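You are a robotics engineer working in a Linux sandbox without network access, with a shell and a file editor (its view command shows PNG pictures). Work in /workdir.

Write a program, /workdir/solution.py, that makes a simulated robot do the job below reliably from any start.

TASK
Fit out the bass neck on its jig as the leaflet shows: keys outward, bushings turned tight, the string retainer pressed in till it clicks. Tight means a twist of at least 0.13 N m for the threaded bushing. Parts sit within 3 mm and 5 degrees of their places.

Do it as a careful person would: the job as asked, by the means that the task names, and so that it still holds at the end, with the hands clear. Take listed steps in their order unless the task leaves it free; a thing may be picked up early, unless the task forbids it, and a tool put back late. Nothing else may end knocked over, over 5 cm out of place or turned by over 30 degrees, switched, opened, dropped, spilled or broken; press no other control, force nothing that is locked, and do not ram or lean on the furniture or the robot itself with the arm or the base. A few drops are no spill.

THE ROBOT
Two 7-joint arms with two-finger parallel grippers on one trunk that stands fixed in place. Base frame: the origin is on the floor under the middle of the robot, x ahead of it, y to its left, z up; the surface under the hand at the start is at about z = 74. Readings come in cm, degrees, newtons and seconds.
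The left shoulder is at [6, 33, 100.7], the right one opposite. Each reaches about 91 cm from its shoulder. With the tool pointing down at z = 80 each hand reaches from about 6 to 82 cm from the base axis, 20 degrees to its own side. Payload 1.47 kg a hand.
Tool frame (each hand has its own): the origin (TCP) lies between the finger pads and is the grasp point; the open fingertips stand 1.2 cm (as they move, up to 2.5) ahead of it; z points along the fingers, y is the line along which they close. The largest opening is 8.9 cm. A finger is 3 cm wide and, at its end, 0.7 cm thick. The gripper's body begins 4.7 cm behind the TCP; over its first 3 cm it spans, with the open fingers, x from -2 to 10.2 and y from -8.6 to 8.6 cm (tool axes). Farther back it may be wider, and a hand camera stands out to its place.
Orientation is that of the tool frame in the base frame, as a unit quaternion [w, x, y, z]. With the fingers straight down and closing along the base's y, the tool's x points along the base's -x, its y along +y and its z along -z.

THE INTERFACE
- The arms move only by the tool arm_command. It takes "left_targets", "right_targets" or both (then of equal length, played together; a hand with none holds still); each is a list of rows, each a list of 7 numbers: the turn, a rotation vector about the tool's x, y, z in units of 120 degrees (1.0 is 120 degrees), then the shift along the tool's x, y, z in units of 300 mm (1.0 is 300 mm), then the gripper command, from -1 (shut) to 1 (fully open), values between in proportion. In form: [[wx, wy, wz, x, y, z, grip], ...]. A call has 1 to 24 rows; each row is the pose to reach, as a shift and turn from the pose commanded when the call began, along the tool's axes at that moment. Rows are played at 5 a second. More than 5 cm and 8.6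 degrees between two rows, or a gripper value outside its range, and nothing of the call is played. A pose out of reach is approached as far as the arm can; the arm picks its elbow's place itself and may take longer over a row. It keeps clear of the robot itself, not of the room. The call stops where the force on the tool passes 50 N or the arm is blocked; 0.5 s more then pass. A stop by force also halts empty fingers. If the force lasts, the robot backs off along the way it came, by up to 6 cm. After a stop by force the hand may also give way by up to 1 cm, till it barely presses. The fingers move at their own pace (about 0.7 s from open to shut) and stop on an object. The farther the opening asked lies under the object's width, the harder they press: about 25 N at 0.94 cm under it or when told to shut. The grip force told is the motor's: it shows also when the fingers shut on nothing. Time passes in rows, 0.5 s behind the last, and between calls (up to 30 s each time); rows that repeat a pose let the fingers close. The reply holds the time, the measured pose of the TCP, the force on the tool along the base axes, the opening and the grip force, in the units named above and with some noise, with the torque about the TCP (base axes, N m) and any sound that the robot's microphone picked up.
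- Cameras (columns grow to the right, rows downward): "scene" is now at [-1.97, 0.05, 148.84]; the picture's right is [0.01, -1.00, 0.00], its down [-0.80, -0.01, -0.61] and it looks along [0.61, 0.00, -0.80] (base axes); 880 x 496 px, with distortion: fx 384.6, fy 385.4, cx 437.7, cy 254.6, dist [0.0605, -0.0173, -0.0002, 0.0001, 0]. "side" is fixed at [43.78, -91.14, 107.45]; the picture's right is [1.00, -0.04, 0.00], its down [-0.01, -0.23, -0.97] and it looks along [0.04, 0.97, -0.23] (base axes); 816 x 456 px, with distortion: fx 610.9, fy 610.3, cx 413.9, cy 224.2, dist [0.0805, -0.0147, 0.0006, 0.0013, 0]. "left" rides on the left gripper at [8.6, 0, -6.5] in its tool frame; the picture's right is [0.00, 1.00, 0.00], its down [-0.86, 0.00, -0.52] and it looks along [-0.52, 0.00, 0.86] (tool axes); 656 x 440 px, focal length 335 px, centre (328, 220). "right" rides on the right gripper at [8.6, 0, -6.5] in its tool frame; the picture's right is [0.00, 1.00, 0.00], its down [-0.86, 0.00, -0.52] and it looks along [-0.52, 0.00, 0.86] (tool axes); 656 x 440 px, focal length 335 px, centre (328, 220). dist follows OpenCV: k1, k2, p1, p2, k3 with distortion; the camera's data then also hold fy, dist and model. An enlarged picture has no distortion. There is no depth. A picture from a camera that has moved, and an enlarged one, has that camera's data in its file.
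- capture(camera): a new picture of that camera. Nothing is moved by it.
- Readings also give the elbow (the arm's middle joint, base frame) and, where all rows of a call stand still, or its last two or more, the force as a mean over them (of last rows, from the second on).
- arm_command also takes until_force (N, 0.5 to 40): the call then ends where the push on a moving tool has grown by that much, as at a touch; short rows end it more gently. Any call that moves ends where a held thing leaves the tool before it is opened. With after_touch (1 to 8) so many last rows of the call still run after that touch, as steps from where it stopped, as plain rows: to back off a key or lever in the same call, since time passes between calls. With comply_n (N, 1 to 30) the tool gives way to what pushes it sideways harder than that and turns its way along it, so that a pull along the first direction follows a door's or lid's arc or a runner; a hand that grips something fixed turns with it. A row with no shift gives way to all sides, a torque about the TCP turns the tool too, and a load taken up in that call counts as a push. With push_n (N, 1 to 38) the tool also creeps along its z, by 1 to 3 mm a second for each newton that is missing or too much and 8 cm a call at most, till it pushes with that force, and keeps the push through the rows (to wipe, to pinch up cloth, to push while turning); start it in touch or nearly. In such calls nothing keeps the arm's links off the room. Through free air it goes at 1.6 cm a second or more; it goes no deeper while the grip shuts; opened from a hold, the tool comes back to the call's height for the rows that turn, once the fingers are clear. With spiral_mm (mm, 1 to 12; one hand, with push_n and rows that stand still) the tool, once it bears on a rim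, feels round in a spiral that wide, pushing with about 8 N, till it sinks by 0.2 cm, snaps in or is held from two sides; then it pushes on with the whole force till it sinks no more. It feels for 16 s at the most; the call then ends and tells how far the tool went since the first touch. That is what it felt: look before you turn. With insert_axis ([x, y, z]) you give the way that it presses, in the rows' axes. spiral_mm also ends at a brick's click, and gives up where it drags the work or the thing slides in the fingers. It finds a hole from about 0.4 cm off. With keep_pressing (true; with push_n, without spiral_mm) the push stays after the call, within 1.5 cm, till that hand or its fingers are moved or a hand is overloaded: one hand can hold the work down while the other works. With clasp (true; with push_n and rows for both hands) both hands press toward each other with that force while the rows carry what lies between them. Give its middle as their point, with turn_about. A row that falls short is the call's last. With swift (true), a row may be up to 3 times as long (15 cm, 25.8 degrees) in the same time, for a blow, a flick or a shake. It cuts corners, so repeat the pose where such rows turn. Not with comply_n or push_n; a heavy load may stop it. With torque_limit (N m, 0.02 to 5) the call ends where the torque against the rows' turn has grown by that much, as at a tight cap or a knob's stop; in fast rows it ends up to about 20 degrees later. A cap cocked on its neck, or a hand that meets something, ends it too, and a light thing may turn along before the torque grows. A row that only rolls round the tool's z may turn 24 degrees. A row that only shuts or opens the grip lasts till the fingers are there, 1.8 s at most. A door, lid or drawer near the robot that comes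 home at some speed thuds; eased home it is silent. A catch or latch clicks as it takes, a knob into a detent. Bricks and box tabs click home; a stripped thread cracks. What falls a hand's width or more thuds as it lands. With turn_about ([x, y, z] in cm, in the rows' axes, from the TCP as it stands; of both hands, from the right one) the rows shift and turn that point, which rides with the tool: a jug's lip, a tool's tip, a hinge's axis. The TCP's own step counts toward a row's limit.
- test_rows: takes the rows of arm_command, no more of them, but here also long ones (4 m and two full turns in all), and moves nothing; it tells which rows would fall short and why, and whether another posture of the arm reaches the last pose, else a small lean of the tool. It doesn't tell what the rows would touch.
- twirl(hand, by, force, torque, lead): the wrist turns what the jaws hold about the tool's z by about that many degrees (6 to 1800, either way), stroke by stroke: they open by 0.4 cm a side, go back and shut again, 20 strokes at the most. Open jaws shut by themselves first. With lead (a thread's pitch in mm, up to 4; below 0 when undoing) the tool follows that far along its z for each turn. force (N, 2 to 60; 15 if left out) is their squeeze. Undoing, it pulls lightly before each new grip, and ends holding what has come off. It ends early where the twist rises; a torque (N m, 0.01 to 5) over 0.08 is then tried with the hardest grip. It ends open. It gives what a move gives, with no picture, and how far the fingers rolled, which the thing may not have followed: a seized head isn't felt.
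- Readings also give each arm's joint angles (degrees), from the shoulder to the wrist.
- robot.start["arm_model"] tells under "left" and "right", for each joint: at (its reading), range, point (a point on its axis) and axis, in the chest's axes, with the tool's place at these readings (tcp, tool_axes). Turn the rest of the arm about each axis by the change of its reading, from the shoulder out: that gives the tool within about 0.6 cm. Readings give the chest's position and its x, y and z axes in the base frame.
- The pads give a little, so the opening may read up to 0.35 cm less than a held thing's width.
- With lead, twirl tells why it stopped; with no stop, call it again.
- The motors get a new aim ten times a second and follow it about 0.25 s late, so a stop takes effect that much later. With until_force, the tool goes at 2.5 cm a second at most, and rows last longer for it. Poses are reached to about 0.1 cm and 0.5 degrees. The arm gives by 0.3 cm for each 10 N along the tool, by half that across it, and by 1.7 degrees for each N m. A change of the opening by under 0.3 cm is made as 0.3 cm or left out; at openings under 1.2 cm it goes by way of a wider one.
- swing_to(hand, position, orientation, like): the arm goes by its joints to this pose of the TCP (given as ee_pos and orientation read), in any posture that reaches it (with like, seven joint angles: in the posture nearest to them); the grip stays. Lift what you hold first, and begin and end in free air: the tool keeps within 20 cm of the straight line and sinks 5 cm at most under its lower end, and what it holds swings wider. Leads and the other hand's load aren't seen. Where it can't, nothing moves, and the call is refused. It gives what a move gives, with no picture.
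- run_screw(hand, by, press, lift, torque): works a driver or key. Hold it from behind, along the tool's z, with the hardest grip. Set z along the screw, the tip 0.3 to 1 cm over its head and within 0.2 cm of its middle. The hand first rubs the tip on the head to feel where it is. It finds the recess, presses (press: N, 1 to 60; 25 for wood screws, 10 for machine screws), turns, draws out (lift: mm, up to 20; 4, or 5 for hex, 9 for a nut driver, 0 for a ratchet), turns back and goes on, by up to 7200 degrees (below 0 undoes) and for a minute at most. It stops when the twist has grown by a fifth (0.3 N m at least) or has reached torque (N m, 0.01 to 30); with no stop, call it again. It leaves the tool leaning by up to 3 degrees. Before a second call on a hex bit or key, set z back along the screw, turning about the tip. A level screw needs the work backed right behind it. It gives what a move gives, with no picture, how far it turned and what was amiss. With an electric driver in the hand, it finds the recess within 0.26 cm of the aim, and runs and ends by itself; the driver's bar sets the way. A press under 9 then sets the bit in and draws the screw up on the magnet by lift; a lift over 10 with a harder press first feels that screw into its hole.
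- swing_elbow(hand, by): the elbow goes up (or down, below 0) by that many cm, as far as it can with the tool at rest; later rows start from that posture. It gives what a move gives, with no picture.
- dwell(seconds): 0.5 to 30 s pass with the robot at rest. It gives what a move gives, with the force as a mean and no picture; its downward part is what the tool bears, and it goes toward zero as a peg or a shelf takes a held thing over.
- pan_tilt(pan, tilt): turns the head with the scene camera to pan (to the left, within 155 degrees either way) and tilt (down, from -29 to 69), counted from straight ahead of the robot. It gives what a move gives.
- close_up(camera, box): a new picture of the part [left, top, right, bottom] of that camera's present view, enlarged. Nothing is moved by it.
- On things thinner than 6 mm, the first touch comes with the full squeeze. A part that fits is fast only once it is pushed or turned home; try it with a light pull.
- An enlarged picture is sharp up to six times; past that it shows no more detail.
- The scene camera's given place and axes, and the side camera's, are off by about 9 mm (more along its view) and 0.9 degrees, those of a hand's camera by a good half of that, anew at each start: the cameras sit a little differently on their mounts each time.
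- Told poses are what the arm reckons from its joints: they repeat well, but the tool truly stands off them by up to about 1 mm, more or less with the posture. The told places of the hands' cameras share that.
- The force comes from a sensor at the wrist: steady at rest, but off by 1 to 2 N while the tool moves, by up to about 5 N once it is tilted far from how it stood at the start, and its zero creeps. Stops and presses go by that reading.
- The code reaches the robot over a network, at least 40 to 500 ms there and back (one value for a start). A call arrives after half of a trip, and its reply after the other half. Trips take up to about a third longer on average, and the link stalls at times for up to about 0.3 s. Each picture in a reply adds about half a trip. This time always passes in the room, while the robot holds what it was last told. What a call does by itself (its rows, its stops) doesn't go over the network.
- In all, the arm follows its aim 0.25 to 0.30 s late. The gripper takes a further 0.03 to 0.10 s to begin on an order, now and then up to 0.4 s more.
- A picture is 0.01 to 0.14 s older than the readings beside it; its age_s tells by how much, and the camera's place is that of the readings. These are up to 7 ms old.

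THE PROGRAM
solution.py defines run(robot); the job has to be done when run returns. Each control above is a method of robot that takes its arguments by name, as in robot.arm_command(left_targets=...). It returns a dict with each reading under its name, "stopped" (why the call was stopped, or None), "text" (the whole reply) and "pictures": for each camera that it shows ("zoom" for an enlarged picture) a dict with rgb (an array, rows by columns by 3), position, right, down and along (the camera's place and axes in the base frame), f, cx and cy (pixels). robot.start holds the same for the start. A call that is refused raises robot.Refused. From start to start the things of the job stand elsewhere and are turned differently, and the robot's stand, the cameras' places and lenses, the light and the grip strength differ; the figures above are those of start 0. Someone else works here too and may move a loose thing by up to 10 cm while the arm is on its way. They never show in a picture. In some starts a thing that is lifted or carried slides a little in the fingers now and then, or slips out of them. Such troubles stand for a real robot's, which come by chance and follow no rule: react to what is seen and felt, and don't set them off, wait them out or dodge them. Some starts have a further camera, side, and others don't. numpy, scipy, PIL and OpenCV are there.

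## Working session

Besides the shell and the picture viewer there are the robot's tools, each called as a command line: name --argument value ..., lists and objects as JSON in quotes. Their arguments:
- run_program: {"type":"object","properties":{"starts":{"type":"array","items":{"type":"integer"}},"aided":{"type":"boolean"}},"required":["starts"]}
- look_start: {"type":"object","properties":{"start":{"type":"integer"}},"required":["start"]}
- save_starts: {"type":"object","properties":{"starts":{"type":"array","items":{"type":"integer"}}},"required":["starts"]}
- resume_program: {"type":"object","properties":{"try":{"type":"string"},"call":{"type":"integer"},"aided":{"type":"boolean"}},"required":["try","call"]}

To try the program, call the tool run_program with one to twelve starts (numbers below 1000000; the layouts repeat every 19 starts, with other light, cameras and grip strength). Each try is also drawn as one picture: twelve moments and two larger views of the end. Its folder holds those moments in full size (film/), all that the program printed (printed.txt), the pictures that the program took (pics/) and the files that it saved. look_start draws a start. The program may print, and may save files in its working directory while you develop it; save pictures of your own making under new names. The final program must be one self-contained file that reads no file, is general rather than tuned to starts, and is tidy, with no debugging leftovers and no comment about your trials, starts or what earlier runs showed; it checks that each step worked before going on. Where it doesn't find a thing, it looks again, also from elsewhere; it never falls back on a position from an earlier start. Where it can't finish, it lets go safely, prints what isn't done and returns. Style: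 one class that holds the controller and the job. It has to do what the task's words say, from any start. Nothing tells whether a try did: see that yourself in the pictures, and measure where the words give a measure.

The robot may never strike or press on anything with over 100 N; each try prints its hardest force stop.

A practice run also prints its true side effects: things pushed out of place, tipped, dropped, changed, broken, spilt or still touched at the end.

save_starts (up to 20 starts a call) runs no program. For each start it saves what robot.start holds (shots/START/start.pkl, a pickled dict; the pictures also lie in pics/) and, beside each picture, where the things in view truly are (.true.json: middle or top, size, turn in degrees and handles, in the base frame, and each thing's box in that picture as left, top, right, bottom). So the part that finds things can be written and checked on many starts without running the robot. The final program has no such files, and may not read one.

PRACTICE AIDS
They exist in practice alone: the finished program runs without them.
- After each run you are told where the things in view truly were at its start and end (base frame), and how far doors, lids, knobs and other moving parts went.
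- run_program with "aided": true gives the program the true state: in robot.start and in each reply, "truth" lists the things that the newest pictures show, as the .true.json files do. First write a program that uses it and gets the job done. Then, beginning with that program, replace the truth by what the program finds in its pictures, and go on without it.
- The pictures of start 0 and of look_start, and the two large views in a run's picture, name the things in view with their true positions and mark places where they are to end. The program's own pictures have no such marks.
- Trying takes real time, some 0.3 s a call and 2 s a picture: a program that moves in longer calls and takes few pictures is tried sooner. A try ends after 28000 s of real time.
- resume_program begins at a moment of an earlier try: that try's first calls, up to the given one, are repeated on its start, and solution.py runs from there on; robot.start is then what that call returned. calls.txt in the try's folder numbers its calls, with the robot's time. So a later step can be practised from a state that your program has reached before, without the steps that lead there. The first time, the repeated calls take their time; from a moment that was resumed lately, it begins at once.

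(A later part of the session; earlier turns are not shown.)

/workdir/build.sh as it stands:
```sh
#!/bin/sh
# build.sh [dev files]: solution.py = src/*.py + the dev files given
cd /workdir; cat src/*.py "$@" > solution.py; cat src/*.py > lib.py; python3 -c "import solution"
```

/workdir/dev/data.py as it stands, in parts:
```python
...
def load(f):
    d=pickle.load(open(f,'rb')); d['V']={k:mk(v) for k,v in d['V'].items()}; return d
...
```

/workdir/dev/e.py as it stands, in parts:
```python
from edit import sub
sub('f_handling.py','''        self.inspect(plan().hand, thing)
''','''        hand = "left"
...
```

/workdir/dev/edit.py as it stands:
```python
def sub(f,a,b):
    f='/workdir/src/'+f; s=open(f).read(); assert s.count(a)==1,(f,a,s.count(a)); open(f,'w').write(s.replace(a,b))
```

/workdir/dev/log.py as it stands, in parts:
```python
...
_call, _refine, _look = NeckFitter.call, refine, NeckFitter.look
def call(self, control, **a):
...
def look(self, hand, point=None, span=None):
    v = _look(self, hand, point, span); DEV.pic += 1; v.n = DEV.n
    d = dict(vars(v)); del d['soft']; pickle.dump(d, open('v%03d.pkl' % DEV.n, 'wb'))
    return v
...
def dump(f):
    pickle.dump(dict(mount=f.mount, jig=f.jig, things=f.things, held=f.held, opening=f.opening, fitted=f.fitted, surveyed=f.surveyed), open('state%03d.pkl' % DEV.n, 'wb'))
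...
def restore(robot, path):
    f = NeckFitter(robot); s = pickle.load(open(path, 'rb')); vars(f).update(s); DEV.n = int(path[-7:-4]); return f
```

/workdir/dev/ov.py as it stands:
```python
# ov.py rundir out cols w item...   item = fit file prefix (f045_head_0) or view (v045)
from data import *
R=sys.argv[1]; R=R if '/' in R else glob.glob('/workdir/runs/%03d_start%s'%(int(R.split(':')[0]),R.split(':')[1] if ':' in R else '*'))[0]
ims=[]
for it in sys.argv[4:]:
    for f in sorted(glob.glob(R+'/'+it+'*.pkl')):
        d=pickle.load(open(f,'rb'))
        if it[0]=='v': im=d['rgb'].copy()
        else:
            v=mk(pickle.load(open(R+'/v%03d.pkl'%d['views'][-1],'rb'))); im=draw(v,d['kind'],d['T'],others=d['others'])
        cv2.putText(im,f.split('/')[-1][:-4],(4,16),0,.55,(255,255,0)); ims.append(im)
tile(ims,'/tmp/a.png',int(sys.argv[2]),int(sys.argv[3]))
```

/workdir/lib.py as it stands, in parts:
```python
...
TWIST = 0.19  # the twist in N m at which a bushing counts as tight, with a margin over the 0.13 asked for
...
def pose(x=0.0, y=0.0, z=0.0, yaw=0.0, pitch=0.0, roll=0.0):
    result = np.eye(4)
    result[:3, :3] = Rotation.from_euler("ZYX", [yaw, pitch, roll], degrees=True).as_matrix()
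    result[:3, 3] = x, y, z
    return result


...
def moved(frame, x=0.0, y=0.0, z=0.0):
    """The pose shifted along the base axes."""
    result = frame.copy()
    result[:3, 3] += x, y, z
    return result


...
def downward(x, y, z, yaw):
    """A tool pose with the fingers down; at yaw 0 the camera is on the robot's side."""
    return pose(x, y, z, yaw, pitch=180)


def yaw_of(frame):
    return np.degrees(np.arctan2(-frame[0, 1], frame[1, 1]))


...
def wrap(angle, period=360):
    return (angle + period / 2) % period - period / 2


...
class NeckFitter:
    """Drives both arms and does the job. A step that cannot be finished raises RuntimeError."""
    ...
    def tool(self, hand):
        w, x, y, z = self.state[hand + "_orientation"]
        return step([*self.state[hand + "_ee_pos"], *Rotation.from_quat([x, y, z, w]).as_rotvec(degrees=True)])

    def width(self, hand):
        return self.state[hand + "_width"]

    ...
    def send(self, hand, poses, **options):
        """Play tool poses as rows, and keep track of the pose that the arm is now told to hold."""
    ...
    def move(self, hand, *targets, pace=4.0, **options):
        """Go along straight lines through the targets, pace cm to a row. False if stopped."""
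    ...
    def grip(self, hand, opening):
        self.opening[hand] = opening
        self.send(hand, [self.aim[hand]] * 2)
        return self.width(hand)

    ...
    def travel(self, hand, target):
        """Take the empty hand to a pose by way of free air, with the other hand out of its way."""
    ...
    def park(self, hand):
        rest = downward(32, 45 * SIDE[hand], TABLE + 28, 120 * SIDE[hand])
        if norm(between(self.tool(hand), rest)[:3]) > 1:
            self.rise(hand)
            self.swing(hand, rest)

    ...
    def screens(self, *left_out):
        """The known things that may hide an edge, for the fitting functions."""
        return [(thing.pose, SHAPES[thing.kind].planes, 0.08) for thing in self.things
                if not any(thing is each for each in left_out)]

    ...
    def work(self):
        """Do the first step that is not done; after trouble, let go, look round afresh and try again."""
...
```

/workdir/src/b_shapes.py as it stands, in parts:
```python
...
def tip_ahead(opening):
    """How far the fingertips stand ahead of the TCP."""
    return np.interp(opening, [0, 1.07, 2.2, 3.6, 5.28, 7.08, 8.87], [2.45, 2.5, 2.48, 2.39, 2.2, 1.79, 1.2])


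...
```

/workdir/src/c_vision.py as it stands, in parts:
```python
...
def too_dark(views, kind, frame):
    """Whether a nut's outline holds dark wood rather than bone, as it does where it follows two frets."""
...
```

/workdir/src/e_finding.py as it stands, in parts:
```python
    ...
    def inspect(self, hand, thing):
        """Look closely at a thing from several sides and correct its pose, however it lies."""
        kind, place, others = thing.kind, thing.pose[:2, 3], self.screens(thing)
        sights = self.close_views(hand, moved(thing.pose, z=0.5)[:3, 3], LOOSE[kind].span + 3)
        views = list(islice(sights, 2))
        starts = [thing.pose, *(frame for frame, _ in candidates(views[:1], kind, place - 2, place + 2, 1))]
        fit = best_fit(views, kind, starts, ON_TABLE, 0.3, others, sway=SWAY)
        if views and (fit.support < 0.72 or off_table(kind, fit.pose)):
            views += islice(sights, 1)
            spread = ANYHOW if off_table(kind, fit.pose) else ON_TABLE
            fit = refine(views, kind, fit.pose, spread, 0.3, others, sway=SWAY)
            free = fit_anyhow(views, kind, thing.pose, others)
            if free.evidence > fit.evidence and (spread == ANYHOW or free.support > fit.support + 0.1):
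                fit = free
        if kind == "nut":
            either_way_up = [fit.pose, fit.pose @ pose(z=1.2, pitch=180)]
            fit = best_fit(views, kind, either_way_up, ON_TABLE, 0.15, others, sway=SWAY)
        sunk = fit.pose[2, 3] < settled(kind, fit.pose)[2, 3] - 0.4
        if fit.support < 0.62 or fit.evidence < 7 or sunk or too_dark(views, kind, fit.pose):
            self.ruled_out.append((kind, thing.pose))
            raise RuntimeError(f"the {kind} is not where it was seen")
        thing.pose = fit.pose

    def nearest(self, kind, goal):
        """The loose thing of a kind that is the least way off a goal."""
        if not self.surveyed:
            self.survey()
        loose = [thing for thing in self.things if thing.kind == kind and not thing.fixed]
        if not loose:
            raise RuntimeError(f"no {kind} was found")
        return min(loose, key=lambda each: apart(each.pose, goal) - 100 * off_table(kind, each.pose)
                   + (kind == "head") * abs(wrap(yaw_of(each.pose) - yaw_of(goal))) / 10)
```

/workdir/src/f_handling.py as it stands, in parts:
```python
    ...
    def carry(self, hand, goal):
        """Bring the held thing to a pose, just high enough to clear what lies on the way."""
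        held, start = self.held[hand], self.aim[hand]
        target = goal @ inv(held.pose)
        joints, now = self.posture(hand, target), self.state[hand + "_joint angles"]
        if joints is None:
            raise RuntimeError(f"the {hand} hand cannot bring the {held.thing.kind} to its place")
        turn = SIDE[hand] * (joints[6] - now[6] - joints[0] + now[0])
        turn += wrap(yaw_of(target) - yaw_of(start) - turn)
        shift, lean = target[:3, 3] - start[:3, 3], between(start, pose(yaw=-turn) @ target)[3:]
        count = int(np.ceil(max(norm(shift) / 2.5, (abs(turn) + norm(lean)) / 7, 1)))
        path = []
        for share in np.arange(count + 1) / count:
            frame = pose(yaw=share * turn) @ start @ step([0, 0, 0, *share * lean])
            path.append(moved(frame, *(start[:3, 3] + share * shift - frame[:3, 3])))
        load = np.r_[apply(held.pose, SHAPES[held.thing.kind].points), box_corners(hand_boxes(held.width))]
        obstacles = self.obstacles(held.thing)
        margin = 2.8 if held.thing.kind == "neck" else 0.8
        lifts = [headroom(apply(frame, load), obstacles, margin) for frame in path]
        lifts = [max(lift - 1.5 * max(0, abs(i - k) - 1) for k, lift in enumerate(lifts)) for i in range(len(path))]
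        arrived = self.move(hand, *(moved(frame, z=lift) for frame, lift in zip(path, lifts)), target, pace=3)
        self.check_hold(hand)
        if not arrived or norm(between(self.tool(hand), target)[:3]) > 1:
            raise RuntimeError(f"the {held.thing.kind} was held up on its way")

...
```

View /tmp/a.png

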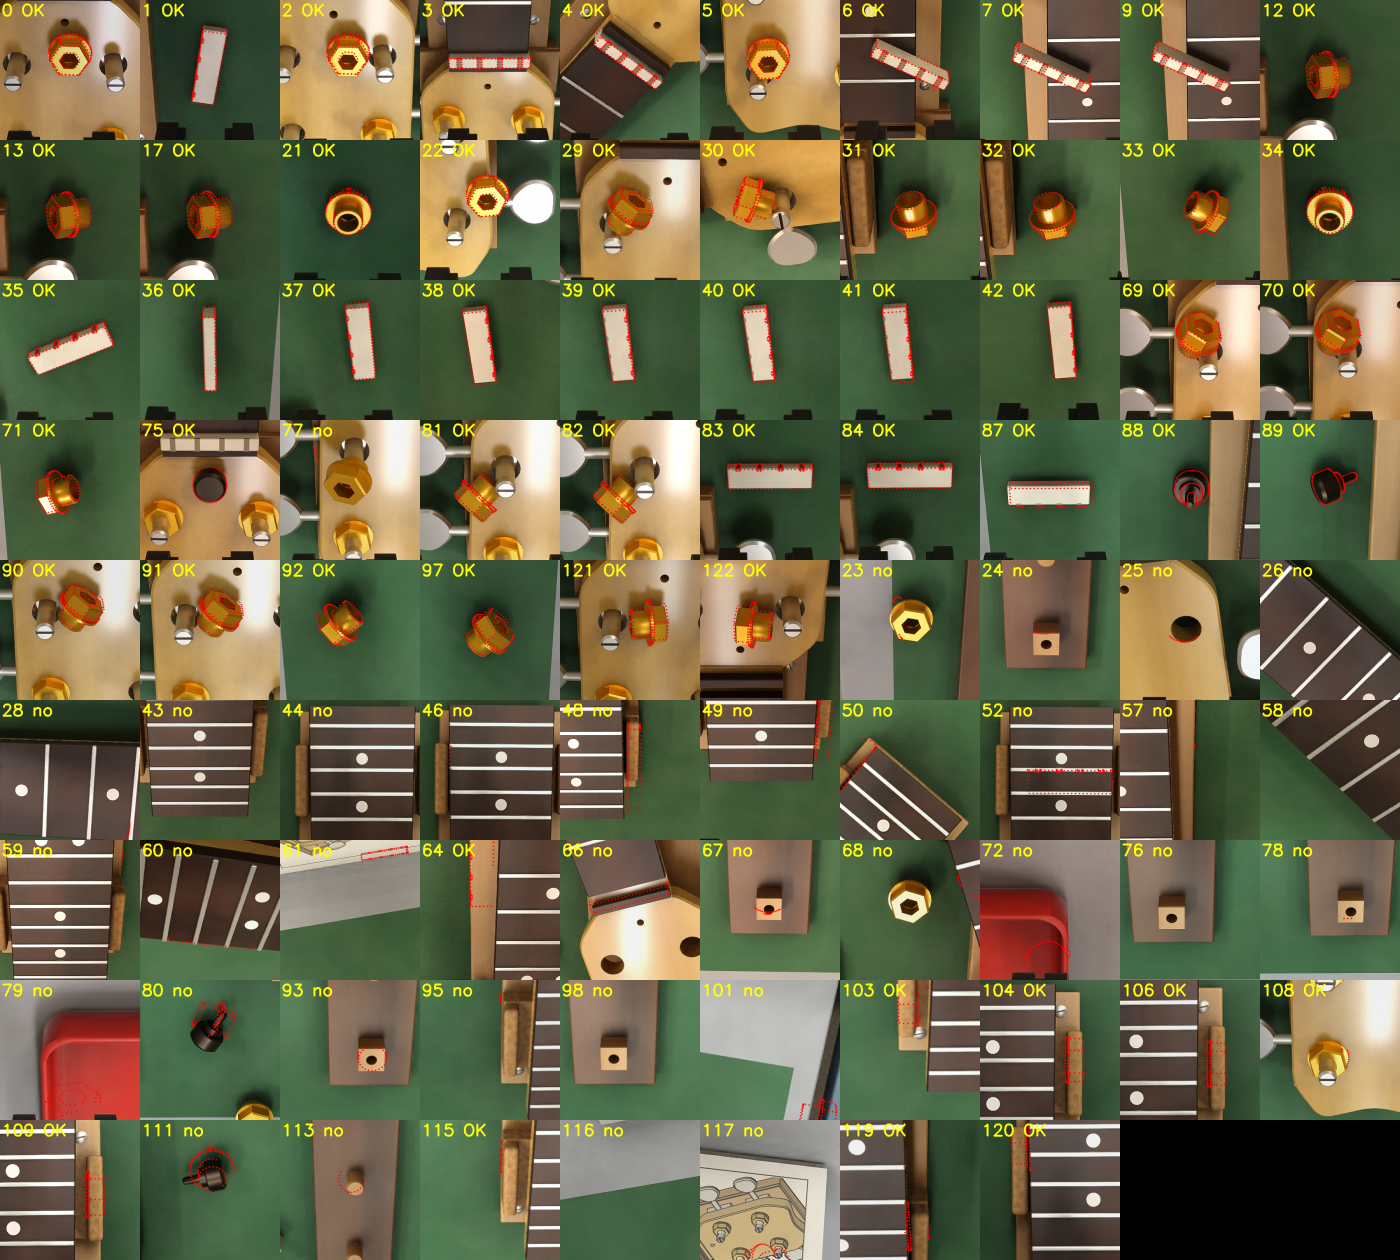

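```bash
cd /workdir/dev; cat > /tmp/e1.py <<'EOF'
from edit import sub
sub('e_finding.py','''        if fit.support < 0.62 or fit.evidence < 7 or sunk or too_dark(views, kind, fit.pose):
''','''        scant = fit.evidence <= (2.5 if kind == "retainer" else 7) * len(views)
        if fit.support < 0.6 or scant or sunk or too_dark(views, kind, fit.pose):
''')
sub('e_finding.py','''        if not loose:
            raise''','''        if not loose:
            self.ruled_out.clear()
            raise''')
EOF
PYTHONPATH=. python3 /tmp/e1.py; cd ..; for s in 8 15; do echo "--- $s"; ./lg 26:$s "" 150 | grep -v "fit_loosely\|fit spot\|things\|close_up" | grep -B7 -A0 "^head .*not properly" ; done; ./lg 26:6 "" 150 | grep -v "fit_loosely\|fit spot\|things" | grep -B9 "^head 1"
```

```text
--- 8
#126 283s call2<move l n=2 [29.14 45.53 88.01] yaw 170.0 tilt 14.9 w 2.27 F [-0.3, 0.5, 0.4] 
#128 286s call2<move l n=3 [23.47 45.98 83.11] yaw 125.8 tilt 20.5 w 2.27 F [0.0, 0.7, 0.3] 
 fit take head [129] sup 0.79 ev 31 [22.87 46.68 73.9 ] yaw 20.3 tilt 1 d [0 0.04 0 0 0 -0.43]
#130 289s call2<move l n=3 {'uf': 5} [23.4 45.97 79.09] yaw 125.2 tilt 20.7 w 2.27 F [-0.2, 0.9, 0.5] 
#131 290s call2<grip l n=2 [23.4 45.97 79.1 ] yaw 125.2 tilt 20.6 w 0.88 F [0.0, 1.1, 0.4] 
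#132 292s call2<move l n=3 [23.37 45.95 80.31] yaw 125.3 tilt 20.5 w 0.88 F [0.0, 0.9, -0.4] 
#133 294s call2<move l n=19 [32.04 29.47 81.42] yaw 59.1 tilt 20.4 w 0.00 F [0.0, 0.7, 0.1] r11 the held thing left the tool
head 3: the head is not properly in the fingers
--- 15
 plan head fit left w 0.9 o 2.3 lean 0 roll 0 to [53.82 8.47 75.2 ] tilt 0 0.1s
#93 237s call2<move l n=3 [33.63 -1.92 82.88] yaw -162.1 tilt 0.3 w 2.28 F [-0.3, -0.2, 0.3] 
 fit take head [94] sup 0.89 ev 39 [33.75 -1.9 74. ] yaw 107.8 tilt 0 d [ 0.01 -0.08 0 0. 0 -0.1 ]
#95 240s call2<move l n=2 {'uf': 5} [33.72 -1.9 78.87] yaw -162.1 tilt 0.3 w 2.28 F [-0.4, 0.0, 0.3] 
#96 241s call2<grip l n=2 [33.72 -1.89 78.88] yaw -162.1 tilt 0.3 w 0.87 F [-0.4, 0.1, -0.1] 
#97 243s call2<move l n=3 [33.75 -1.91 80.06] yaw -162.1 tilt 0.3 w 0.87 F [-0.2, 0.0, -0.7] 
#98 245s call2<move l n=13 [41.38 2.03 81.22] yaw -168.9 tilt 0.2 w 0.00 F [-0.4, -0.1, 0.0] r5 the held thing left the tool
head 2: the head is not properly in the fingers
 plan head fit left w 0.9 o 2.3 lean 0 roll 0 to [58.75 13.45 75.2 ] tilt 0 0.0s
#43 88s call2<move l n=3 [38.91 17.59 82.86] yaw 114.0 tilt 0.2 w 2.26 F [-0.4, 0.2, 0.3] 
 fit take head [44] sup 0.89 ev 40 [38.89 17.49 74. ] yaw 24.0 tilt 0 d [-0.04 -0.06 0 0. 0 -0.13]
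#45 91s call2<move l n=2 {'uf': 5} [38.91 17.49 78.87] yaw 114.1 tilt 0.2 w 2.26 F [-0.3, 0.3, 0.2] 
#46 93s call2<grip l n=2 [38.92 17.48 78.88] yaw 114.1 tilt 0.1 w 0.90 F [-0.3, 0.1, 0.3] 
#47 94s call2<move l n=3 [38.87 17.52 80.04] yaw 114.1 tilt 0.3 w 0.90 F [-0.2, 0.0, -0.7] 
#48 98s call2<move l n=13 [58.81 13.41 81.43] yaw 179.8 tilt 0.2 w 0.90 F [0.0, 0.3, -0.7] 
 fit sight_held head [49] sup 0.18 ev -25 [58.75 13.31 76.54] yaw 91.4 tilt 0 d [-0.06 0.11 0 0 0. -1.6 ]
 best sight_held head [49] sup 0.31 ev -15 [58.53 13.39 75.13] yaw 90.9 tilt 4 d [-0.28 0.03 1.41 -1.14 -3.32 -1.17]
head 1: the head has slipped in the fingers
--
 plan head fit left w 0.9 o 2.3 lean 0 roll 0 to [58.75 13.45 75.2 ] tilt 0 0.1s
 best inspect head [68, 70] sup 0.92 ev 91 [46.84 -8.53 74. ] yaw 128.4 tilt 0 d [-0.01 -0.03 0 0. 0 0.37]
 plan head fit left w 0.9 o 2.3 lean 0 roll 0 to [58.75 13.45 75.2 ] tilt 0 0.1s
#72 161s call2<move l n=3 [46.89 -8.49 82.88] yaw -141.8 tilt 0.3 w 2.26 F [-0.4, 0.2, 0.3] 
 fit take head [73] sup 0.91 ev 43 [46.92 -8.53 74. ] yaw 128.3 tilt 0 d [-0.06 -0.06 0 0. 0 -0.1 ]
#74 164s call2<move l n=2 {'uf': 5} [46.94 -8.51 78.87] yaw -141.8 tilt 0.3 w 2.26 F [-0.4, 0.2, 0.1] 
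#75 165s call2<grip l n=2 [46.95 -8.51 78.89] yaw -141.8 tilt 0.1 w 0.90 F [-0.1, 0.2, 0.2] 
#76 167s call2<move l n=3 [46.94 -8.52 80.12] yaw -141.8 tilt 0.3 w 0.90 F [-0.3, 0.2, -0.6] 
#77 169s call2<move l n=13 [53.13 3.11 81.26] yaw -162.1 tilt 0.1 w 0.00 F [-0.2, -0.2, 0.4] r7 the held thing left the tool
head 1: the head is not properly in the fingers
```

```bash
cd /workdir; ./lg 26:6 "^#49\|best sight_held head .49" 170 | head -12; cd dev; python3 ov.py 26:6 3 440 v044 v049 f049_head_1
```

```text
 best sight_held head [49] sup 0.31 ev -15 [58.53 13.39 75.13] yaw 90.9 tilt 4 d [-0.28 0.03 1.41 -1.14 -3.32 -1.17]
head 1: the head has slipped in the fingers
#50 102s call2<move l n=13 [38.88 17.43 80.67] yaw 114.1 tilt 0.3 w 0.90 F [-0.3, 0.1, -0.5] 
#51 104s call2<move l n=2 [38.87 17.45 80.45] yaw 114.1 tilt 0.3 w 0.90 F [-0.2, -0.1, -0.4] 
#52 106s call2<move l n=9 {'uf': 4} [38.86 17.51 78.51] yaw 114.2 tilt 0.1 w 0.90 F [-1.9, 0.6, 0.7] 
 -> lower -0.382
#53 107s call2<grip l n=2 [38.86 17.51 78.52] yaw 114.2 tilt 0.1 w 1.87 F [-0.5, 0.4, 0.3] 
#54 109s call2<move l n=4 [38.84 17.48 88. ] yaw 114.2 tilt 0.1 w 1.87 F [-0.4, 0.0, 0.0] 
== fit_head ((-2.5, 2.5),) call 54
== survey () call 54
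 fit spot neck [56, 58, 60, 63, 65] sup 0.91 ev 477 [73.06 14.73 74. ] yaw -85.1 tilt 0 d [-0.04 0.1 0 0. 0 -1.13]
 fit spot board [56, 58, 60, 63, 65] sup 1.00 ev 181 [ 43.2 -27.56 74. ] yaw 90.0 tilt 0 d [ 0 0.03 0 0. 0 -0.01]
```

View /tmp/a.png

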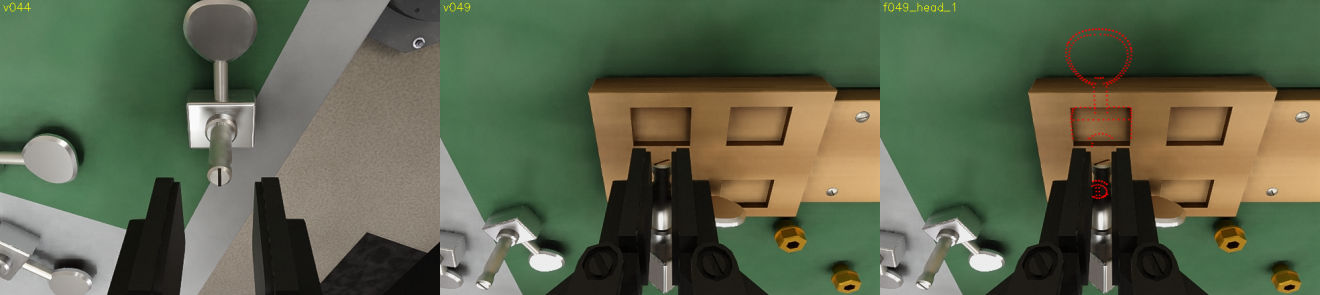

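```bash
cd /workdir; grep "things" runs/026_start6/log.txt | head -3 | cut -c1-420; python3 - <<'EOF'
import json
d=json.load(open('shots/6/pics/000_scene.true.json'))
for t in (d if isinstance(d,list) else d.get('things',d)): print(t['name'],t['centre'],t.get('size'),t.get('yaw'))
EOF
grep -n "^#4[6-8] " runs/026_start6/log.txt | cut -c1-250; sed -n '46,50p' runs/026_start6/calls.txt | cut -c1-200
```

```text
   things [('neck', [73.0, 14.7], -85), ('board', [43.2, -27.6], 90), ('head', [46.8, -8.5], 128), ('head', [38.8, 17.5], 24), ('head', [46.7, 30.8], -106), ('head', [49.3, 24.3], -69), ('bushing', [48.5, 4.5], 17), ('bushing', [40.6, -9.2], 32), ('bushing', [36.1, -38.3], 1), ('bushing', [42.9, -1.1], 35), ('nut', [37.6, -26.1], 48), ('retainer', [64.3, -24.4], -3)]
   things [('neck', [73.1, 14.7], -85), ('board', [43.2, -27.6], 90), ('head', [46.8, -8.5], 128), ('head', [49.4, 24.3], -69), ('head', [37.4, 23.5], -70), ('head', [46.7, 30.8], -108), ('bushing', [48.5, 4.5], 19), ('bushing', [40.7, -9.2], 33), ('bushing', [36.1, -38.4], -2), ('bushing', [42.9, -1.1], 35), ('nut', [37.6, -26.1], 48), ('retainer', [64.3, -24.4], -3)]
   things [('neck', [73.0, 14.7], -85), ('board', [43.2, -27.6], 90), ('head', [49.3, 24.3], -69), ('head', [37.3, 23.5], -70), ('head', [48.8, -3.2], 107), ('head', [46.7, 30.8], -107), ('bushing', [48.5, 4.5], 16), ('bushing', [40.6, -9.2], 34), ('bushing', [36.1, -38.3], 1), ('bushing', [42.9, -1.1], 35), ('nut', [37.6, -26.1], 48), ('retainer', [64.3, -24.3], 3)]
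machine head [39.8, 15.6, 76.4] [3.0, 6.6, 4.8] 24.0
machine head [47.5, 23.6, 76.4] [3.0, 6.6, 4.8] -69.0
machine head [44.8, 31.4, 76.4] [3.0, 6.6, 4.8] -106.0
machine head [48.6, -7.2, 76.4] [3.0, 6.6, 4.8] 128.0
bass neck [74.7, -3.5, 75.0] [49.5, 8.8, 2.1] -85.0
bone nut [37.7, -26.1, 74.6] [0.6, 4.4, 1.2] -132.0
threaded bushing [43.0, -1.1, 74.8] [1.9, 2.0, 1.6] -83.0
threaded bushing [36.1, -38.3, 74.8] [1.9, 2.0, 1.6] -58.0
threaded bushing [40.8, -9.1, 74.8] [1.9, 2.0, 1.6] 153.0
threaded bushing [48.6, 4.5, 74.8] [1.9, 2.0, 1.6] -39.0
string retainer [63.7, -24.4, 74.8] [1.6, 1.6, 2.0] -166.0
bushing board [43.3, -27.5, 74.9] [21.0, 4.0, 1.8] -90.0
burnt valve [45.8, 49.0, 79.2] [3.2, 3.2, 9.1] -90.0
valve holder [45.8, 49.0, 74.9] [6.0, 6.0, 1.8] -90.0
49:#46 93s call2<grip arm_c l n=2  [38.92 17.48 78.88] yaw 114.1 tilt 0.1 w 0.90 F [-0.3, 0.1, 0.3] q [24, 1, 2, 151, 0, 28, -40] M [-0.07, -0.01, 0.0] 
50:#47 94s call2<move arm_c l n=3  [38.87 17.52 80.04] yaw 114.1 tilt 0.3 w 0.90 F [-0.2, 0.0, -0.7] q [24, -2, 2, 151, 0, 31, -40] M [-0.01, -0.03, 0.0] 
51:#48 98s call2<move arm_c l n=13  [58.81 13.41 81.43] yaw 179.8 tilt 0.2 w 0.90 F [0.0, 0.3, -0.7] q [26, 28, -6, 105, 4, 47, 18] M [-0.04, -0.02, 0.0] 
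46 92.9 s arm_command
47 94.3 s arm_command
48 97.7 s arm_command
49 97.9 s close_up
50 102.4 s arm_command
```

```bash
cd /workdir; ./lg 26:16 "DROPPED nut" 150 | grep -v "fit_loosely\|fit spot\|things\|^#\|sight_held\|insert" | head -34; ./lg 26:1 "== start_bushing (4" 150 | grep -v "fit_loosely\|fit spot\|things\|^#\|sight_held\|insert" | head -32
```

```text
 DROPPED nut at [56.32 3.8 85.91] [('bone n', [48.7, 4.3, 74.3], -90.0, 90)]
nut: the nut is not properly in the fingers
== fit_nut () call 518
== survey () call 518
 best inspect nut [542, 544] sup 0.91 ev 26 [48.67 4.94 74.23] yaw -89.6 tilt 90 d [ 0 0.04 -0.01 -0.1 0 0. ]
 best inspect nut [546, 548] sup 0.89 ev 25 [48.67 4.9 74.23] yaw -89.6 tilt 90 d [ 0 0 0.04 0.01 0 0 ]
nut: neither hand can get at the nut
== fit_nut () call 548
== survey () call 548
 best inspect nut [572, 574] sup 0.90 ev 26 [48.68 4.97 74.3 ] yaw -89.5 tilt 90 d [-0.08 0.04 -0.03 -0.17 1.3 0.08]
 plan nut move left w 1.2 o 1.7 lean 0 roll 0 to [41.29 2.98 74.3 ] tilt 90 2.5s
 best inspect nut [576, 578] sup 0.88 ev 24 [48.67 4.95 74.3 ] yaw -89.6 tilt 90 d [ 0 -0.01 0.01 0.02 0 0 ]
 plan nut move left w 1.2 o 1.7 lean 0 roll 0 to [41.29 2.98 74.3 ] tilt 90 3.2s
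 fit take nut [581] sup 0.92 ev 11 [48.69 4.88 74.3 ] yaw -89.7 tilt 90 d [ 0 0.02 0.07 0.1 0 0 ]
 -> lower 0.102
 plan nut give right w 4.4 o 5.4 lean 0 roll 0 to [41.29 2.98 74.3 ] tilt 90 0.0s
 best inspect nut [592, 594] sup 0.94 ev 25 [41.35 2.94 74.3 ] yaw -89.8 tilt 90 d [ 0 0.06 0.04 -0.23 0 0. ]
 plan nut give right w 4.4 o 5.4 lean 0 roll 0 to [41.35 2.94 74.3 ] tilt 90 0.0s
 fit take nut [597] sup 0.77 ev 9 [41.22 3.14 74.3 ] yaw -89.5 tilt 90 d [ 0 -0.12 -0.2 -0.3 0 0. ]
 best hand_over nut [606, 608] sup 0.99 ev 23 [46.16 -0.22 82.89] yaw 89.6 tilt 45 d [-0.08 0.06 -0.2 0.65 -0.39 -0.04]
 -> lower 0.632
 -> lower 0.632
 -> lower 0.122
 -> press -0.03
== fit_retainer () call 632
 plan retainer give right w 0.4 o 1.4 lean 0 roll 0 to [ 49.56 -35. 74.4 ] tilt 180 0.4s
 best inspect retainer [636, 638] sup 0.89 ev 19 [ 49.56 -34.91 74.8 ] yaw -123.1 tilt 90 d [ 0 0.09 -0.4 94.42 -48.74 94.42]
 plan retainer give right w 0.4 o 1.6 lean 0 roll 0 to [ 49.56 -34.91 74.8 ] tilt 90 0.0s
 fit take retainer [641] sup 0.95 ev 9 [ 49.51 -35.01 74.8 ] yaw -123.2 tilt 90 d [ 0 0.01 0.11 0.18 0 0 ]
 DROPPED retainer at [ 49.65 -18.4 83.11] [('string', [51.5, -18.9, 75.0], 173.0, 180)]
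retainer: the retainer is not properly in the fingers
== fit_retainer () call 649
== survey () call 649
 plan retainer give right w 0.4 o 1.4 lean 0 roll 0 to [ 51.5 -18.72 74.4 ] tilt 180 0.6s
== start_bushing (4,) call 399
 plan bushing move right w 1.7 o 2.7 lean 0 roll 0 to [46.24 1.04 74. ] tilt 0 1.1s
 best inspect bushing [403, 405] sup 0.50 ev 0 [ 66.84 -28.93 75.32] yaw -79.1 tilt 110 d [ 0.57 0.66 1.32 109.6 61.67 -76.74]
 fit inspect bushing [403, 405, 407] sup 0.51 ev 1 [ 66.81 -28.96 75.32] yaw -78.7 tilt 110 d [-0.01 -0.03 0.02 -0.41 0 -0.15]
bushing 4: neither hand can get at the bushing
== start_bushing (4,) call 407
== survey () call 407
 plan bushing move right w 1.7 o 2.7 lean 0 roll 0 to [46.24 1.04 74. ] tilt 0 1.2s
 best inspect bushing [421, 423] sup 0.48 ev -2 [ 66.78 -28.96 75.32] yaw -77.7 tilt 110 d [ 0.54 0.66 1.32 110.47 60.75 -77.35]
 fit inspect bushing [421, 423, 425] sup 0.53 ev 4 [ 66.78 -28.96 75.32] yaw -78.2 tilt 110 d [0 0 0 0.5 0 0.18]
 plan bushing move right w 1.6 o 2.8 lean 9 roll -9 to [46.24 1.04 75.19] tilt 99 14.0s
 fit take bushing [428] sup 0.89 ev 19 [ 66.71 -29.15 74.94] yaw -77.6 tilt 99 d [-0.01 -0.07 0.05 0.01 0 0 ]
 -> lower -0.153
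 plan bushing give right w 1.3 o 2.3 lean 9 roll 0 to [46.24 1.04 75.19] tilt 99 0.0s
 best inspect bushing [438, 440] sup 0.85 ev 30 [46.29 1.04 75.19] yaw -32.3 tilt 99 d [-0.01 0.03 0.04 -0.27 0 -0.04]
 plan bushing give right w 1.3 o 2.3 lean 9 roll 0 to [46.29 1.04 75.19] tilt 99 0.0s
 fit take bushing [443] sup 0.84 ev 14 [46.28 1.26 75.19] yaw -33.2 tilt 99 d [ 0.02 0.18 -0.12 0.9 0 0.14]
bushing 4: the bushing is not properly in the fingers
== start_bushing (4,) call 451
== survey () call 451
 plan bushing fit left w 1.7 o 2.2 lean 0 roll 0 to [58.76 8.51 77.22] tilt 0 0.1s
 best inspect bushing [466, 468] sup 0.86 ev 22 [55.4 -1.69 75.6 ] yaw 18.3 tilt 180 d [ -0.03 -0.12 1.6 1.6 179.99 0 ]
 plan bushing give right w 1.3 o 2.3 lean 0 roll -0 to [55.4 -1.69 75.6 ] tilt 180 0.1s
 fit take bushing [472] sup 0.85 ev 14 [55.49 -1.76 75.6 ] yaw 17.9 tilt 180 d [-0.06 -0.09 0 0. 0 0.39]
 best hand_over bushing [480, 482] sup 0.97 ev 46 [51.31 0.01 93.95] yaw -90.0 tilt 90 d [-0.07 0.01 0.03 -0.06 -0.01 0.26]
 -> lower 0.621
== tighten_bushing (4,) call 494
 {'fingers rolled': 1110.0, 'strokes': 7}
 best tighten_bushing bushing [497] sup 0.92 ev 16 [58.81 8.57 77.51] yaw 0.8 tilt 0 d [0 0.11 0.29 0 0. 0.15]
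 {'fingers rolled': 1030.0, 'strokes': 8}
 best tighten_bushing bushing [500] sup 0.79 ev 9 [58.71 8.49 77.22] yaw 73.1 tilt 0 d [-0.01 0.11 0 0 0. -1.35]
== fit_nut () call 500
```

```bash
cd /workdir/dev; cat > /tmp/e1.py <<'EOF'
from edit import sub
sub('f_handling.py','margin = 2.8 if held.thing.kind == "neck" else 0.8','margin = 2.8 if held.thing.kind == "neck" else 1.4')
EOF
PYTHONPATH=. python3 /tmp/e1.py; cat > x_tight.py <<'EOF'
# practice only: measure the tightness after the job
def dev_run(robot):
    f = NeckFitter(robot); f.work(); dump(f)
    def yaw(b):
        v = f.look('left', b.pose[:3, 3], 6)
        fit = _refine([v], 'bushing', b.pose, (0.1, 0.1, 0, 0, 0, 10), 0.2, f.screens(b)); b.pose = fit.pose
        t = [x for x in f.state.get('truth', []) if 'threaded' in x['name'] and norm(np.array(x['centre'][:2]) - b.pose[:2, 3]) < 1]
        return '%.1f (truth %s)' % (yaw_of(fit.pose), t[0]['yaw'] if t else None)
    def twist():
        f.call('dwell', seconds=0.5); return f.state['left_wrist_torque'][2]
    def seize(b):
        f.move('left', downward(*b.pose[:2, 3], b.pose[2, 3] + 1.03 + tip_ahead(1.7), 180 + wrap(yaw_of(b.pose) + 30 - 180, 60)))
        zero = twist(); f.grip('left', 0); return zero
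    for n in (1, 2, 3, 4):
        b = f.fitted['bushing %d' % n]; f.opening['left'] = 2.7
        f.travel('left', downward(*b.pose[:2, 3], b.pose[2, 3] + 1.03 + tip_ahead(1.7) + 3, 180 + wrap(yaw_of(b.pose) + 30 - 180, 60)))
        f.move('left', moved(f.aim['left'], z=-3))
        print('   TT', n, 'yaw', yaw(b))
        if n in (1, 4):
            for limit in (0.10, 0.13, 0.16, 0.19, 0.22, 0.26):
                zero = seize(b); L = []
                for i in range(30):
                    f.send('left', [f.aim['left'] @ pose(yaw=1.0)] * 2); L.append(round(twist() - zero, 3))
                    if abs(L[-1]) >= limit: break
                f.grip('left', 2.7)
                print('   TT', n, 'limit', limit, L, 'yaw', yaw(b))
        else:
            zero = seize(b); L = []; f.sounds.clear()
            for i in range(45 if n == 2 else 25):
                f.send('left', [f.aim['left'] @ pose(yaw=3.0 if n == 2 else -1.5)] * 2); L.append(round(twist() - zero, 3))
                if f.sounds: break
            f.grip('left', 2.7)
            print('   TT', n, L, f.sounds, 'yaw', yaw(b))
    f.park('left')
EOF
cd ..; ./build.sh dev/log.py dev/x_tight.py
```

```text
(no output)
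```

run_program --starts '[2,18]' --aided true

```text
start 2: the program ran to its end; ended at 1775 s after 798 calls; force stops 0; side effects: none; picture: runs/027_start2/film.png
truly, at the start (base frame, cm): machine head middle [38.9, 27.5, 76.4], turned 72.0 degrees; machine head middle [38.8, 17.0, 76.4], turned -132.0 degrees; machine head middle [40.3, 37.7, 76.4], turned 179.0 degrees; machine head middle [43.9, 3.1, 76.4], turned -79.0 degrees; bass neck middle [67.3, 5.9, 75.0], turned 100.0 degrees; bone nut middle [32.2, 16.1, 74.6], turned -3.0 degrees; threaded bushing middle [32.9, -0.8, 74.8], turned 110.0 degrees; threaded bushing middle [42.8, -3.5, 75.7], turned -110.0 degrees; threaded bushing middle [36.6, -17.6, 74.8], turned -109.0 degrees; threaded bushing middle [32.0, 10.2, 74.8], turned 80.0 degrees; string retainer middle [37.2, 4.9, 74.8], turned 154.0 degrees; bushing board middle [41.6, -11.3, 74.9], turned -91.0 degrees; power plug middle [53.7, -34.1, 74.5], turned 90.0 degrees; power lead middle [42.5, -36.2, 74.2]; power plug middle [53.7, -38.3, 74.5], turned 90.0 degrees; burnt valve middle [40.8, 64.0, 79.2], turned -90.0 degrees
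truly, at the end (base frame, cm): machine head middle [55.9, 28.4, 77.6], turned 89.0 degrees; machine head middle [46.7, 28.5, 77.6], turned -90.0 degrees; machine head middle [55.9, 23.5, 77.6], turned 89.0 degrees; machine head middle [46.7, 23.6, 77.6], turned -92.0 degrees; bass neck middle [51.4, 7.7, 77.6], turned -90.0 degrees; bone nut middle [51.3, 18.8, 78.7], turned 90.0 degrees; threaded bushing middle [48.8, 28.5, 78.0], turned 171.0 degrees; threaded bushing middle [53.8, 23.5, 78.0], turned -119.0 degrees; threaded bushing middle [48.8, 23.5, 78.0], turned -124.0 degrees; threaded bushing middle [53.8, 28.5, 78.0], turned 54.0 degrees; string retainer middle [51.3, 21.1, 78.1], turned -175.0 degrees; patch lead middle [42.3, -44.8, 74.3]; power lead middle [42.5, -53.4, 74.2]; power lead middle [42.5, -36.2, 74.2]; burnt valve middle [40.8, 64.0, 79.2], turned -90.0 degrees; valve holder middle [40.8, 64.0, 74.9], turned -90.0 degrees
real 1541s head 2: the head has moved|The neck is fitted out.

start 18: the program ran to its end; ended at 1645 s after 753 calls; force stops 0; side effects: none; picture: runs/027_start18/film.png
truly, at the start (base frame, cm): machine head middle [32.8, 11.3, 76.4], turned 156.0 degrees; machine head middle [36.5, 29.5, 76.4], turned -155.0 degrees; machine head middle [39.0, 13.3, 76.4], turned -177.0 degrees; machine head middle [38.1, 2.5, 76.4], turned -26.0 degrees; bass neck middle [66.6, -3.0, 75.0], turned -85.0 degrees; bone nut middle [44.2, -8.5, 74.6], turned -18.0 degrees; threaded bushing middle [33.6, -23.9, 74.8], turned 33.0 degrees; threaded bushing middle [47.0, -29.8, 74.8], turned 72.0 degrees; threaded bushing middle [36.1, -7.3, 74.8], turned -69.0 degrees; threaded bushing middle [44.5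, -20.8, 74.8], turned 55.0 degrees; string retainer middle [48.8, -34.9, 74.8], turned -120.0 degrees; bushing board middle [38.3, -22.5, 74.9], turned -90.0 degrees; power lead middle [42.5, -46.2, 74.2]; power plug middle [53.7, -44.1, 74.5], turned 90.0 degrees; power plug middle [53.7, -48.3, 74.5], turned 90.0 degrees; patch lead middle [42.3, -54.7, 74.3]
truly, at the end (base frame, cm): machine head middle [46.7, 13.6, 77.6], turned -92.0 degrees; machine head middle [46.7, 18.5, 77.6], turned -91.0 degrees; machine head middle [55.9, 18.5, 77.6], turned 89.0 degrees; machine head middle [55.9, 13.5, 77.6], turned 89.0 degrees; bass neck middle [51.3, -2.2, 77.6], turned -90.0 degrees; bone nut middle [51.4, 8.8, 78.7], turned 90.0 degrees; threaded bushing middle [48.8, 18.5, 78.0], turned 108.0 degrees; threaded bushing middle [48.8, 13.5, 78.0], turned 113.0 degrees; threaded bushing middle [53.8, 18.5, 78.0], turned -67.0 degrees; threaded bushing middle [53.8, 13.5, 78.0], turned 59.0 degrees; string retainer middle [51.3, 11.1, 78.1], turned 167.0 degrees; burnt valve middle [40.8, 54.0, 79.2], turned -90.0 degrees; power lead middle [42.5, -46.2, 74.2]; valve holder middle [40.8, 54.0, 74.9], turned -90.0 degrees; patch lead middle [42.3, -54.7, 74.3]; power lead middle [42.5, -63.4, 74.2]
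real 1301s The neck is fitted out.
```

```bash
cd /workdir; grep -h "TT" runs/027_start18/log.txt runs/027_start2/log.txt | cut -c1-420
```

```text
   TT 1 yaw 72.8 (truth -47.0)
   TT 1 limit 0.1 [0.12] yaw 72.6 (truth -47.0)
   TT 1 limit 0.13 [0.08, 0.12, 0.11, 0.09, 0.17] yaw 69.8 (truth -50.0)
   TT 1 limit 0.16 [0.12, 0.09, 0.14, 0.18] yaw 67.9 (truth -52.0)
   TT 1 limit 0.19 [0.09, 0.1, 0.16, 0.19] yaw 66.4 (truth -54.0)
   TT 1 limit 0.22 [0.09, 0.11, 0.13, 0.14, 0.21, 0.21, 0.2, 0.23] yaw 62.6 (truth -58.0)
   TT 1 limit 0.26 [0.16, 0.1, 0.16, 0.21, 0.2, 0.22, 0.22, 0.24, 0.21, 0.22, 0.19, 0.22, 0.23, 0.22, 0.21, 0.19, 0.22, 0.2, 0.23, 0.2, 0.23, 0.17, 0.21, 0.2, 0.22, 0.21, 0.17, 0.17, 0.19, 0.19] yaw 52.4 (truth -68.0)
   TT 2 yaw 133.5 (truth 73.0)
   TT 2 [0.13, 0.16, 0.23, 0.21, 0.16, 0.24, 0.21, 0.16, 0.18, 0.16, 0.19, 0.13, 0.17, 0.12, 0.12, 0.1, 0.06, 0.03, 0.01, -0.05, -0.04, -0.09, -0.1, 0.07, 0.22, 0.23, 0.21, 0.18, 0.18, 0.17, 0.15, 0.15, 0.13, 0.12, 0.12, 0.08, 0.05, 0.01, 0.0, -0.02, -0.04, -0.07, -0.08, -0.09, 0.09] [] yaw 120.0 (truth 59.0)
   TT 3 yaw 131.7 (truth 72.0)
   TT 3 [-0.07, -0.01, -0.02, -0.01, -0.03, -0.05, -0.05, -0.02, -0.02, -0.03, -0.03, -0.03, -0.02, -0.03, -0.02, -0.02, -0.03, -0.02, -0.02, -0.02, -0.01, -0.02, -0.01, -0.01, 0.0] [] yaw 122.6 (truth 108.0)
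   TT 4 yaw 74.4 (truth 134.0)
   TT 4 limit 0.1 [0.06, 0.11] yaw 73.7 (truth 134.0)
   TT 4 limit 0.13 [0.08, 0.11, 0.11, 0.12, 0.13] yaw 70.6 (truth 131.0)
   TT 4 limit 0.16 [0.12, 0.11, 0.12, 0.1, 0.15, 0.19] yaw 67.2 (truth 127.0)
   TT 4 limit 0.19 [0.15, 0.09, 0.11, 0.16, 0.21] yaw 64.9 (truth 125.0)
   TT 4 limit 0.22 [0.15, 0.09, 0.13, 0.23] yaw 63.5 (truth 123.0)
   TT 4 limit 0.26 [0.16, 0.14, 0.2, 0.21, 0.21, 0.23, 0.23, 0.21, 0.22, 0.2, 0.21, 0.2, 0.2, 0.21, 0.21, 0.19, 0.18, 0.19, 0.19, 0.19, 0.17, 0.2, 0.19, 0.18, 0.17, 0.16, 0.23, 0.16, 0.13, 0.19] yaw 53.3 (truth 113.0)
   TT 1 yaw -167.3 (truth 73.0)
   TT 1 limit 0.1 [0.06, 0.06, 0.12] yaw -168.5 (truth 72.0)
   TT 1 limit 0.13 [0.05, 0.1, 0.09, 0.13] yaw -170.4 (truth 70.0)
   TT 1 limit 0.16 [0.12, 0.13, 0.17] yaw -171.5 (truth 69.0)
   TT 1 limit 0.19 [0.09, 0.18, 0.12, 0.18, 0.18, 0.19] yaw -174.6 (truth 66.0)
   TT 1 limit 0.22 [0.18, 0.15, 0.18, 0.18, 0.19, 0.19, 0.19, 0.19, 0.18, 0.18, 0.17, 0.18, 0.18, 0.24] yaw -179.8 (truth 60.0)
   TT 1 limit 0.26 [0.19, 0.2, 0.19, 0.21, 0.23, 0.21, 0.21, 0.21, 0.17, 0.21, 0.19, 0.2, 0.19, 0.21, 0.2, 0.2, 0.18, 0.2, 0.18, 0.19, 0.19, 0.15, 0.16, 0.16, 0.16, 0.17, 0.15, 0.15, 0.16, 0.14] yaw 172.9 (truth 53.0)
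   TT 2 yaw 74.0 (truth -106.0)
   TT 2 [0.06, 0.12, 0.2, 0.15, 0.14, 0.16, 0.19, 0.11, 0.18, 0.14, 0.14, 0.11, 0.09, 0.06, 0.1, 0.05, 0.01, -0.06, -0.03, -0.09, -0.06, -0.09, 0.01, 0.13, 0.21, 0.17, 0.16, 0.16, 0.15, 0.12, 0.17, 0.13, 0.11, 0.1, 0.11, 0.08, 0.06, 0.01, 0.01, 0.01, -0.04, -0.04, -0.09, 0.03, 0.1] [] yaw 66.8 (truth -119.0)
   TT 3 yaw -166.3 (truth 134.0)
   TT 3 [-0.07, -0.07, -0.05, -0.06, -0.04, -0.05, -0.04, -0.03, -0.03, -0.03, -0.04, -0.03, -0.03, -0.03, -0.03, -0.03, -0.03, -0.02, -0.02, -0.02, -0.01, -0.02, -0.01, -0.01, -0.01] [] yaw -158.4 (truth 170.0)
   TT 4 yaw -166.7 (truth -107.0)
   TT 4 limit 0.1 [0.06, 0.15] yaw -167.3 (truth -107.0)
   TT 4 limit 0.13 [0.07, 0.15] yaw -168.1 (truth -108.0)
   TT 4 limit 0.16 [0.14, 0.1, 0.18] yaw -169.3 (truth -109.0)
   TT 4 limit 0.19 [0.15, 0.18, 0.15, 0.12, 0.16, 0.17, 0.18, 0.16, 0.2] yaw -174.0 (truth -114.0)
   TT 4 limit 0.22 [0.18, 0.15, 0.14, 0.2, 0.2, 0.19, 0.19, 0.2, 0.16, 0.18, 0.17, 0.18, 0.17, 0.17, 0.2, 0.17, 0.18, 0.16, 0.16, 0.17, 0.17, 0.19, 0.16, 0.17, 0.17, 0.16, 0.15, 0.15, 0.16, 0.15] yaw 177.2 (truth -123.0)
   TT 4 limit 0.26 [0.04, 0.13, 0.15, 0.16, 0.28] yaw 175.9 (truth -124.0)
```

```bash
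cd /workdir; grep "^== fit_nut\|^== start_b\|^== tight" runs/027_start18/log.txt; grep -A2 "twirl" runs/027_start18/log.txt | cut -c1-330 | head -8
cat > dev/x_tight2.py <<'EOF'
# practice only: asked torque against real tightness
STATE = 'STATEFILE'
def helpers(f):
    def yaw(b):
        v = f.look('left', b.pose[:3, 3], 6)
        st = [pose(*b.pose[:3, 3], y) for y in (0, 20, 40)]
        fit = _best([v], 'bushing', st, (0.1, 0.1, 0, 0, 0, 10), 0.2, f.screens(b)); b.pose = fit.pose
        T = f.state.get('truth', [])
        t = [x for x in T if 'threaded' in x['name'] and norm(np.array(x['centre'][:2]) - b.pose[:2, 3]) < 1]
        h = [x['yaw'] for x in T if 'machine' in x['name'] and norm(np.array(x['centre'][:2]) - b.pose[:2, 3]) < 2.5]
        return '%.1f (truth %s z %s head %s)' % (yaw_of(fit.pose) % 60, t[0]['yaw'] if t else None, t[0]['centre'][2] if t else None, h)
    def twist():
        f.call('dwell', seconds=0.5); return f.state['left_wrist_torque'][2]
    def over(b, z=0):
        return downward(*b.pose[:2, 3], b.pose[2, 3] + 1.03 + tip_ahead(1.7) + z, 170 + wrap(yaw_of(b.pose) + 30 - 170, 60))
    def probe(b, n=3):
        f.opening['left'] = 2.7; f.move('left', over(b)); zero = twist(); f.grip('left', 0); L = []
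        for i in range(n):
            f.send('left', [f.aim['left'] @ pose(yaw=1.0)]); L.append(round(f.state['left_wrist_torque'][2] - zero, 2))
        f.grip('left', 2.7); return L
    def twirl(b, **k):
        f.opening['left'] = 2.7; f.move('left', over(b)); f.sounds.clear()
        r = f.call('twirl', hand='left', **k); f.aim['left'], f.opening['left'] = f.tool('left'), f.width('left')
        return r['stopped'], r.get('fingers rolled'), r.get('strokes'), list(f.sounds)
    return yaw, over, probe, twirl
def dev_run(robot):
    f = restore(robot, STATE); yaw, over, probe, twirl = helpers(f)
    for n in (1, 2):
        b = f.fitted['bushing %d' % n]; f.opening['left'] = 2.7
        f.travel('left', over(b, 3)); f.move('left', over(b))
        print('   TT', n, 'yaw', yaw(b))
        for T in ((0.19, 0.22, 0.26, 0.3, 0.35, 0.4, 0.5, 0.6, 0.8, 1.2) if n == 1 else (0.3, 0.3, 0.3)):
            r = twirl(b, by=90, force=15, torque=T, lead=0.9)
            print('   TT', n, T, r, 'yaw', yaw(b), 'probe', probe(b), 'yaw', yaw(b))
            if r[-1]: break
    f.park('left')
EOF
```

```text
== start_bushing (1,) call 132
== tighten_bushing (1,) call 148
== start_bushing (2,) call 154
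== tighten_bushing (2,) call 170
== start_bushing (3,) call 176
== tighten_bushing (3,) call 192
== start_bushing (4,) call 198
== tighten_bushing (4,) call 235
== fit_nut () call 241
#150 353s tighten_bushing<work twirl l n=0 {'by': 1800, 'force': 15, 'torque': 0.19, 'lead': 0.9} [53.66 18.62 81.04] yaw -0.1 tilt 0.2 w 2.64 F [0.4, -0.5, 0.4] q [-11, 21, 29, 121, -15, 41, -153] M [0.08, 0.06, -0.01] 
     {'fingers rolled': 1080.0, 'strokes': 7}
   best tighten_bushing bushing [151] sup 0.97 ev 17 [53.79 18.56 77.59] yaw 29.8 tilt 0 d [ 0.12 -0.07  0.37  0.    0.   -0.07]
--
#153 432s tighten_bushing<work twirl l n=0 {'by': 1800, 'force': 15, 'torque': 0.19, 'lead': 0.9} [53.66 18.46 80.94] yaw 43.6 tilt 0.4 w 2.64 F [0.3, -0.3, 0.1] q [-12, 22, 30, 121, -16, 42, -108] M [0.05, 0.04, -0.01] the twist at the wrist rose to the torque asked for
     {'fingers rolled': 1059.0, 'strokes': 8}
   best tighten_bushing bushing [154] sup 0.98 ev 14 [53.8  18.61 77.27] yaw 72.5 tilt 0 d [ 0.09 -0.13  0.05  0.    0.   -1.13]
--
```

```bash
cd /workdir; sed -i "s#STATEFILE#/workdir/runs/027_start18/state176.pkl#" dev/x_tight2.py; ./build.sh dev/log.py dev/x_tight2.py; sed -n '174,178p' runs/027_start18/calls.txt
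```

```text
174 530.6 s arm_command
175 606.0 s twirl
176 606.2 s close_up
177 607.9 s arm_command
178 611.8 s swing_to
```

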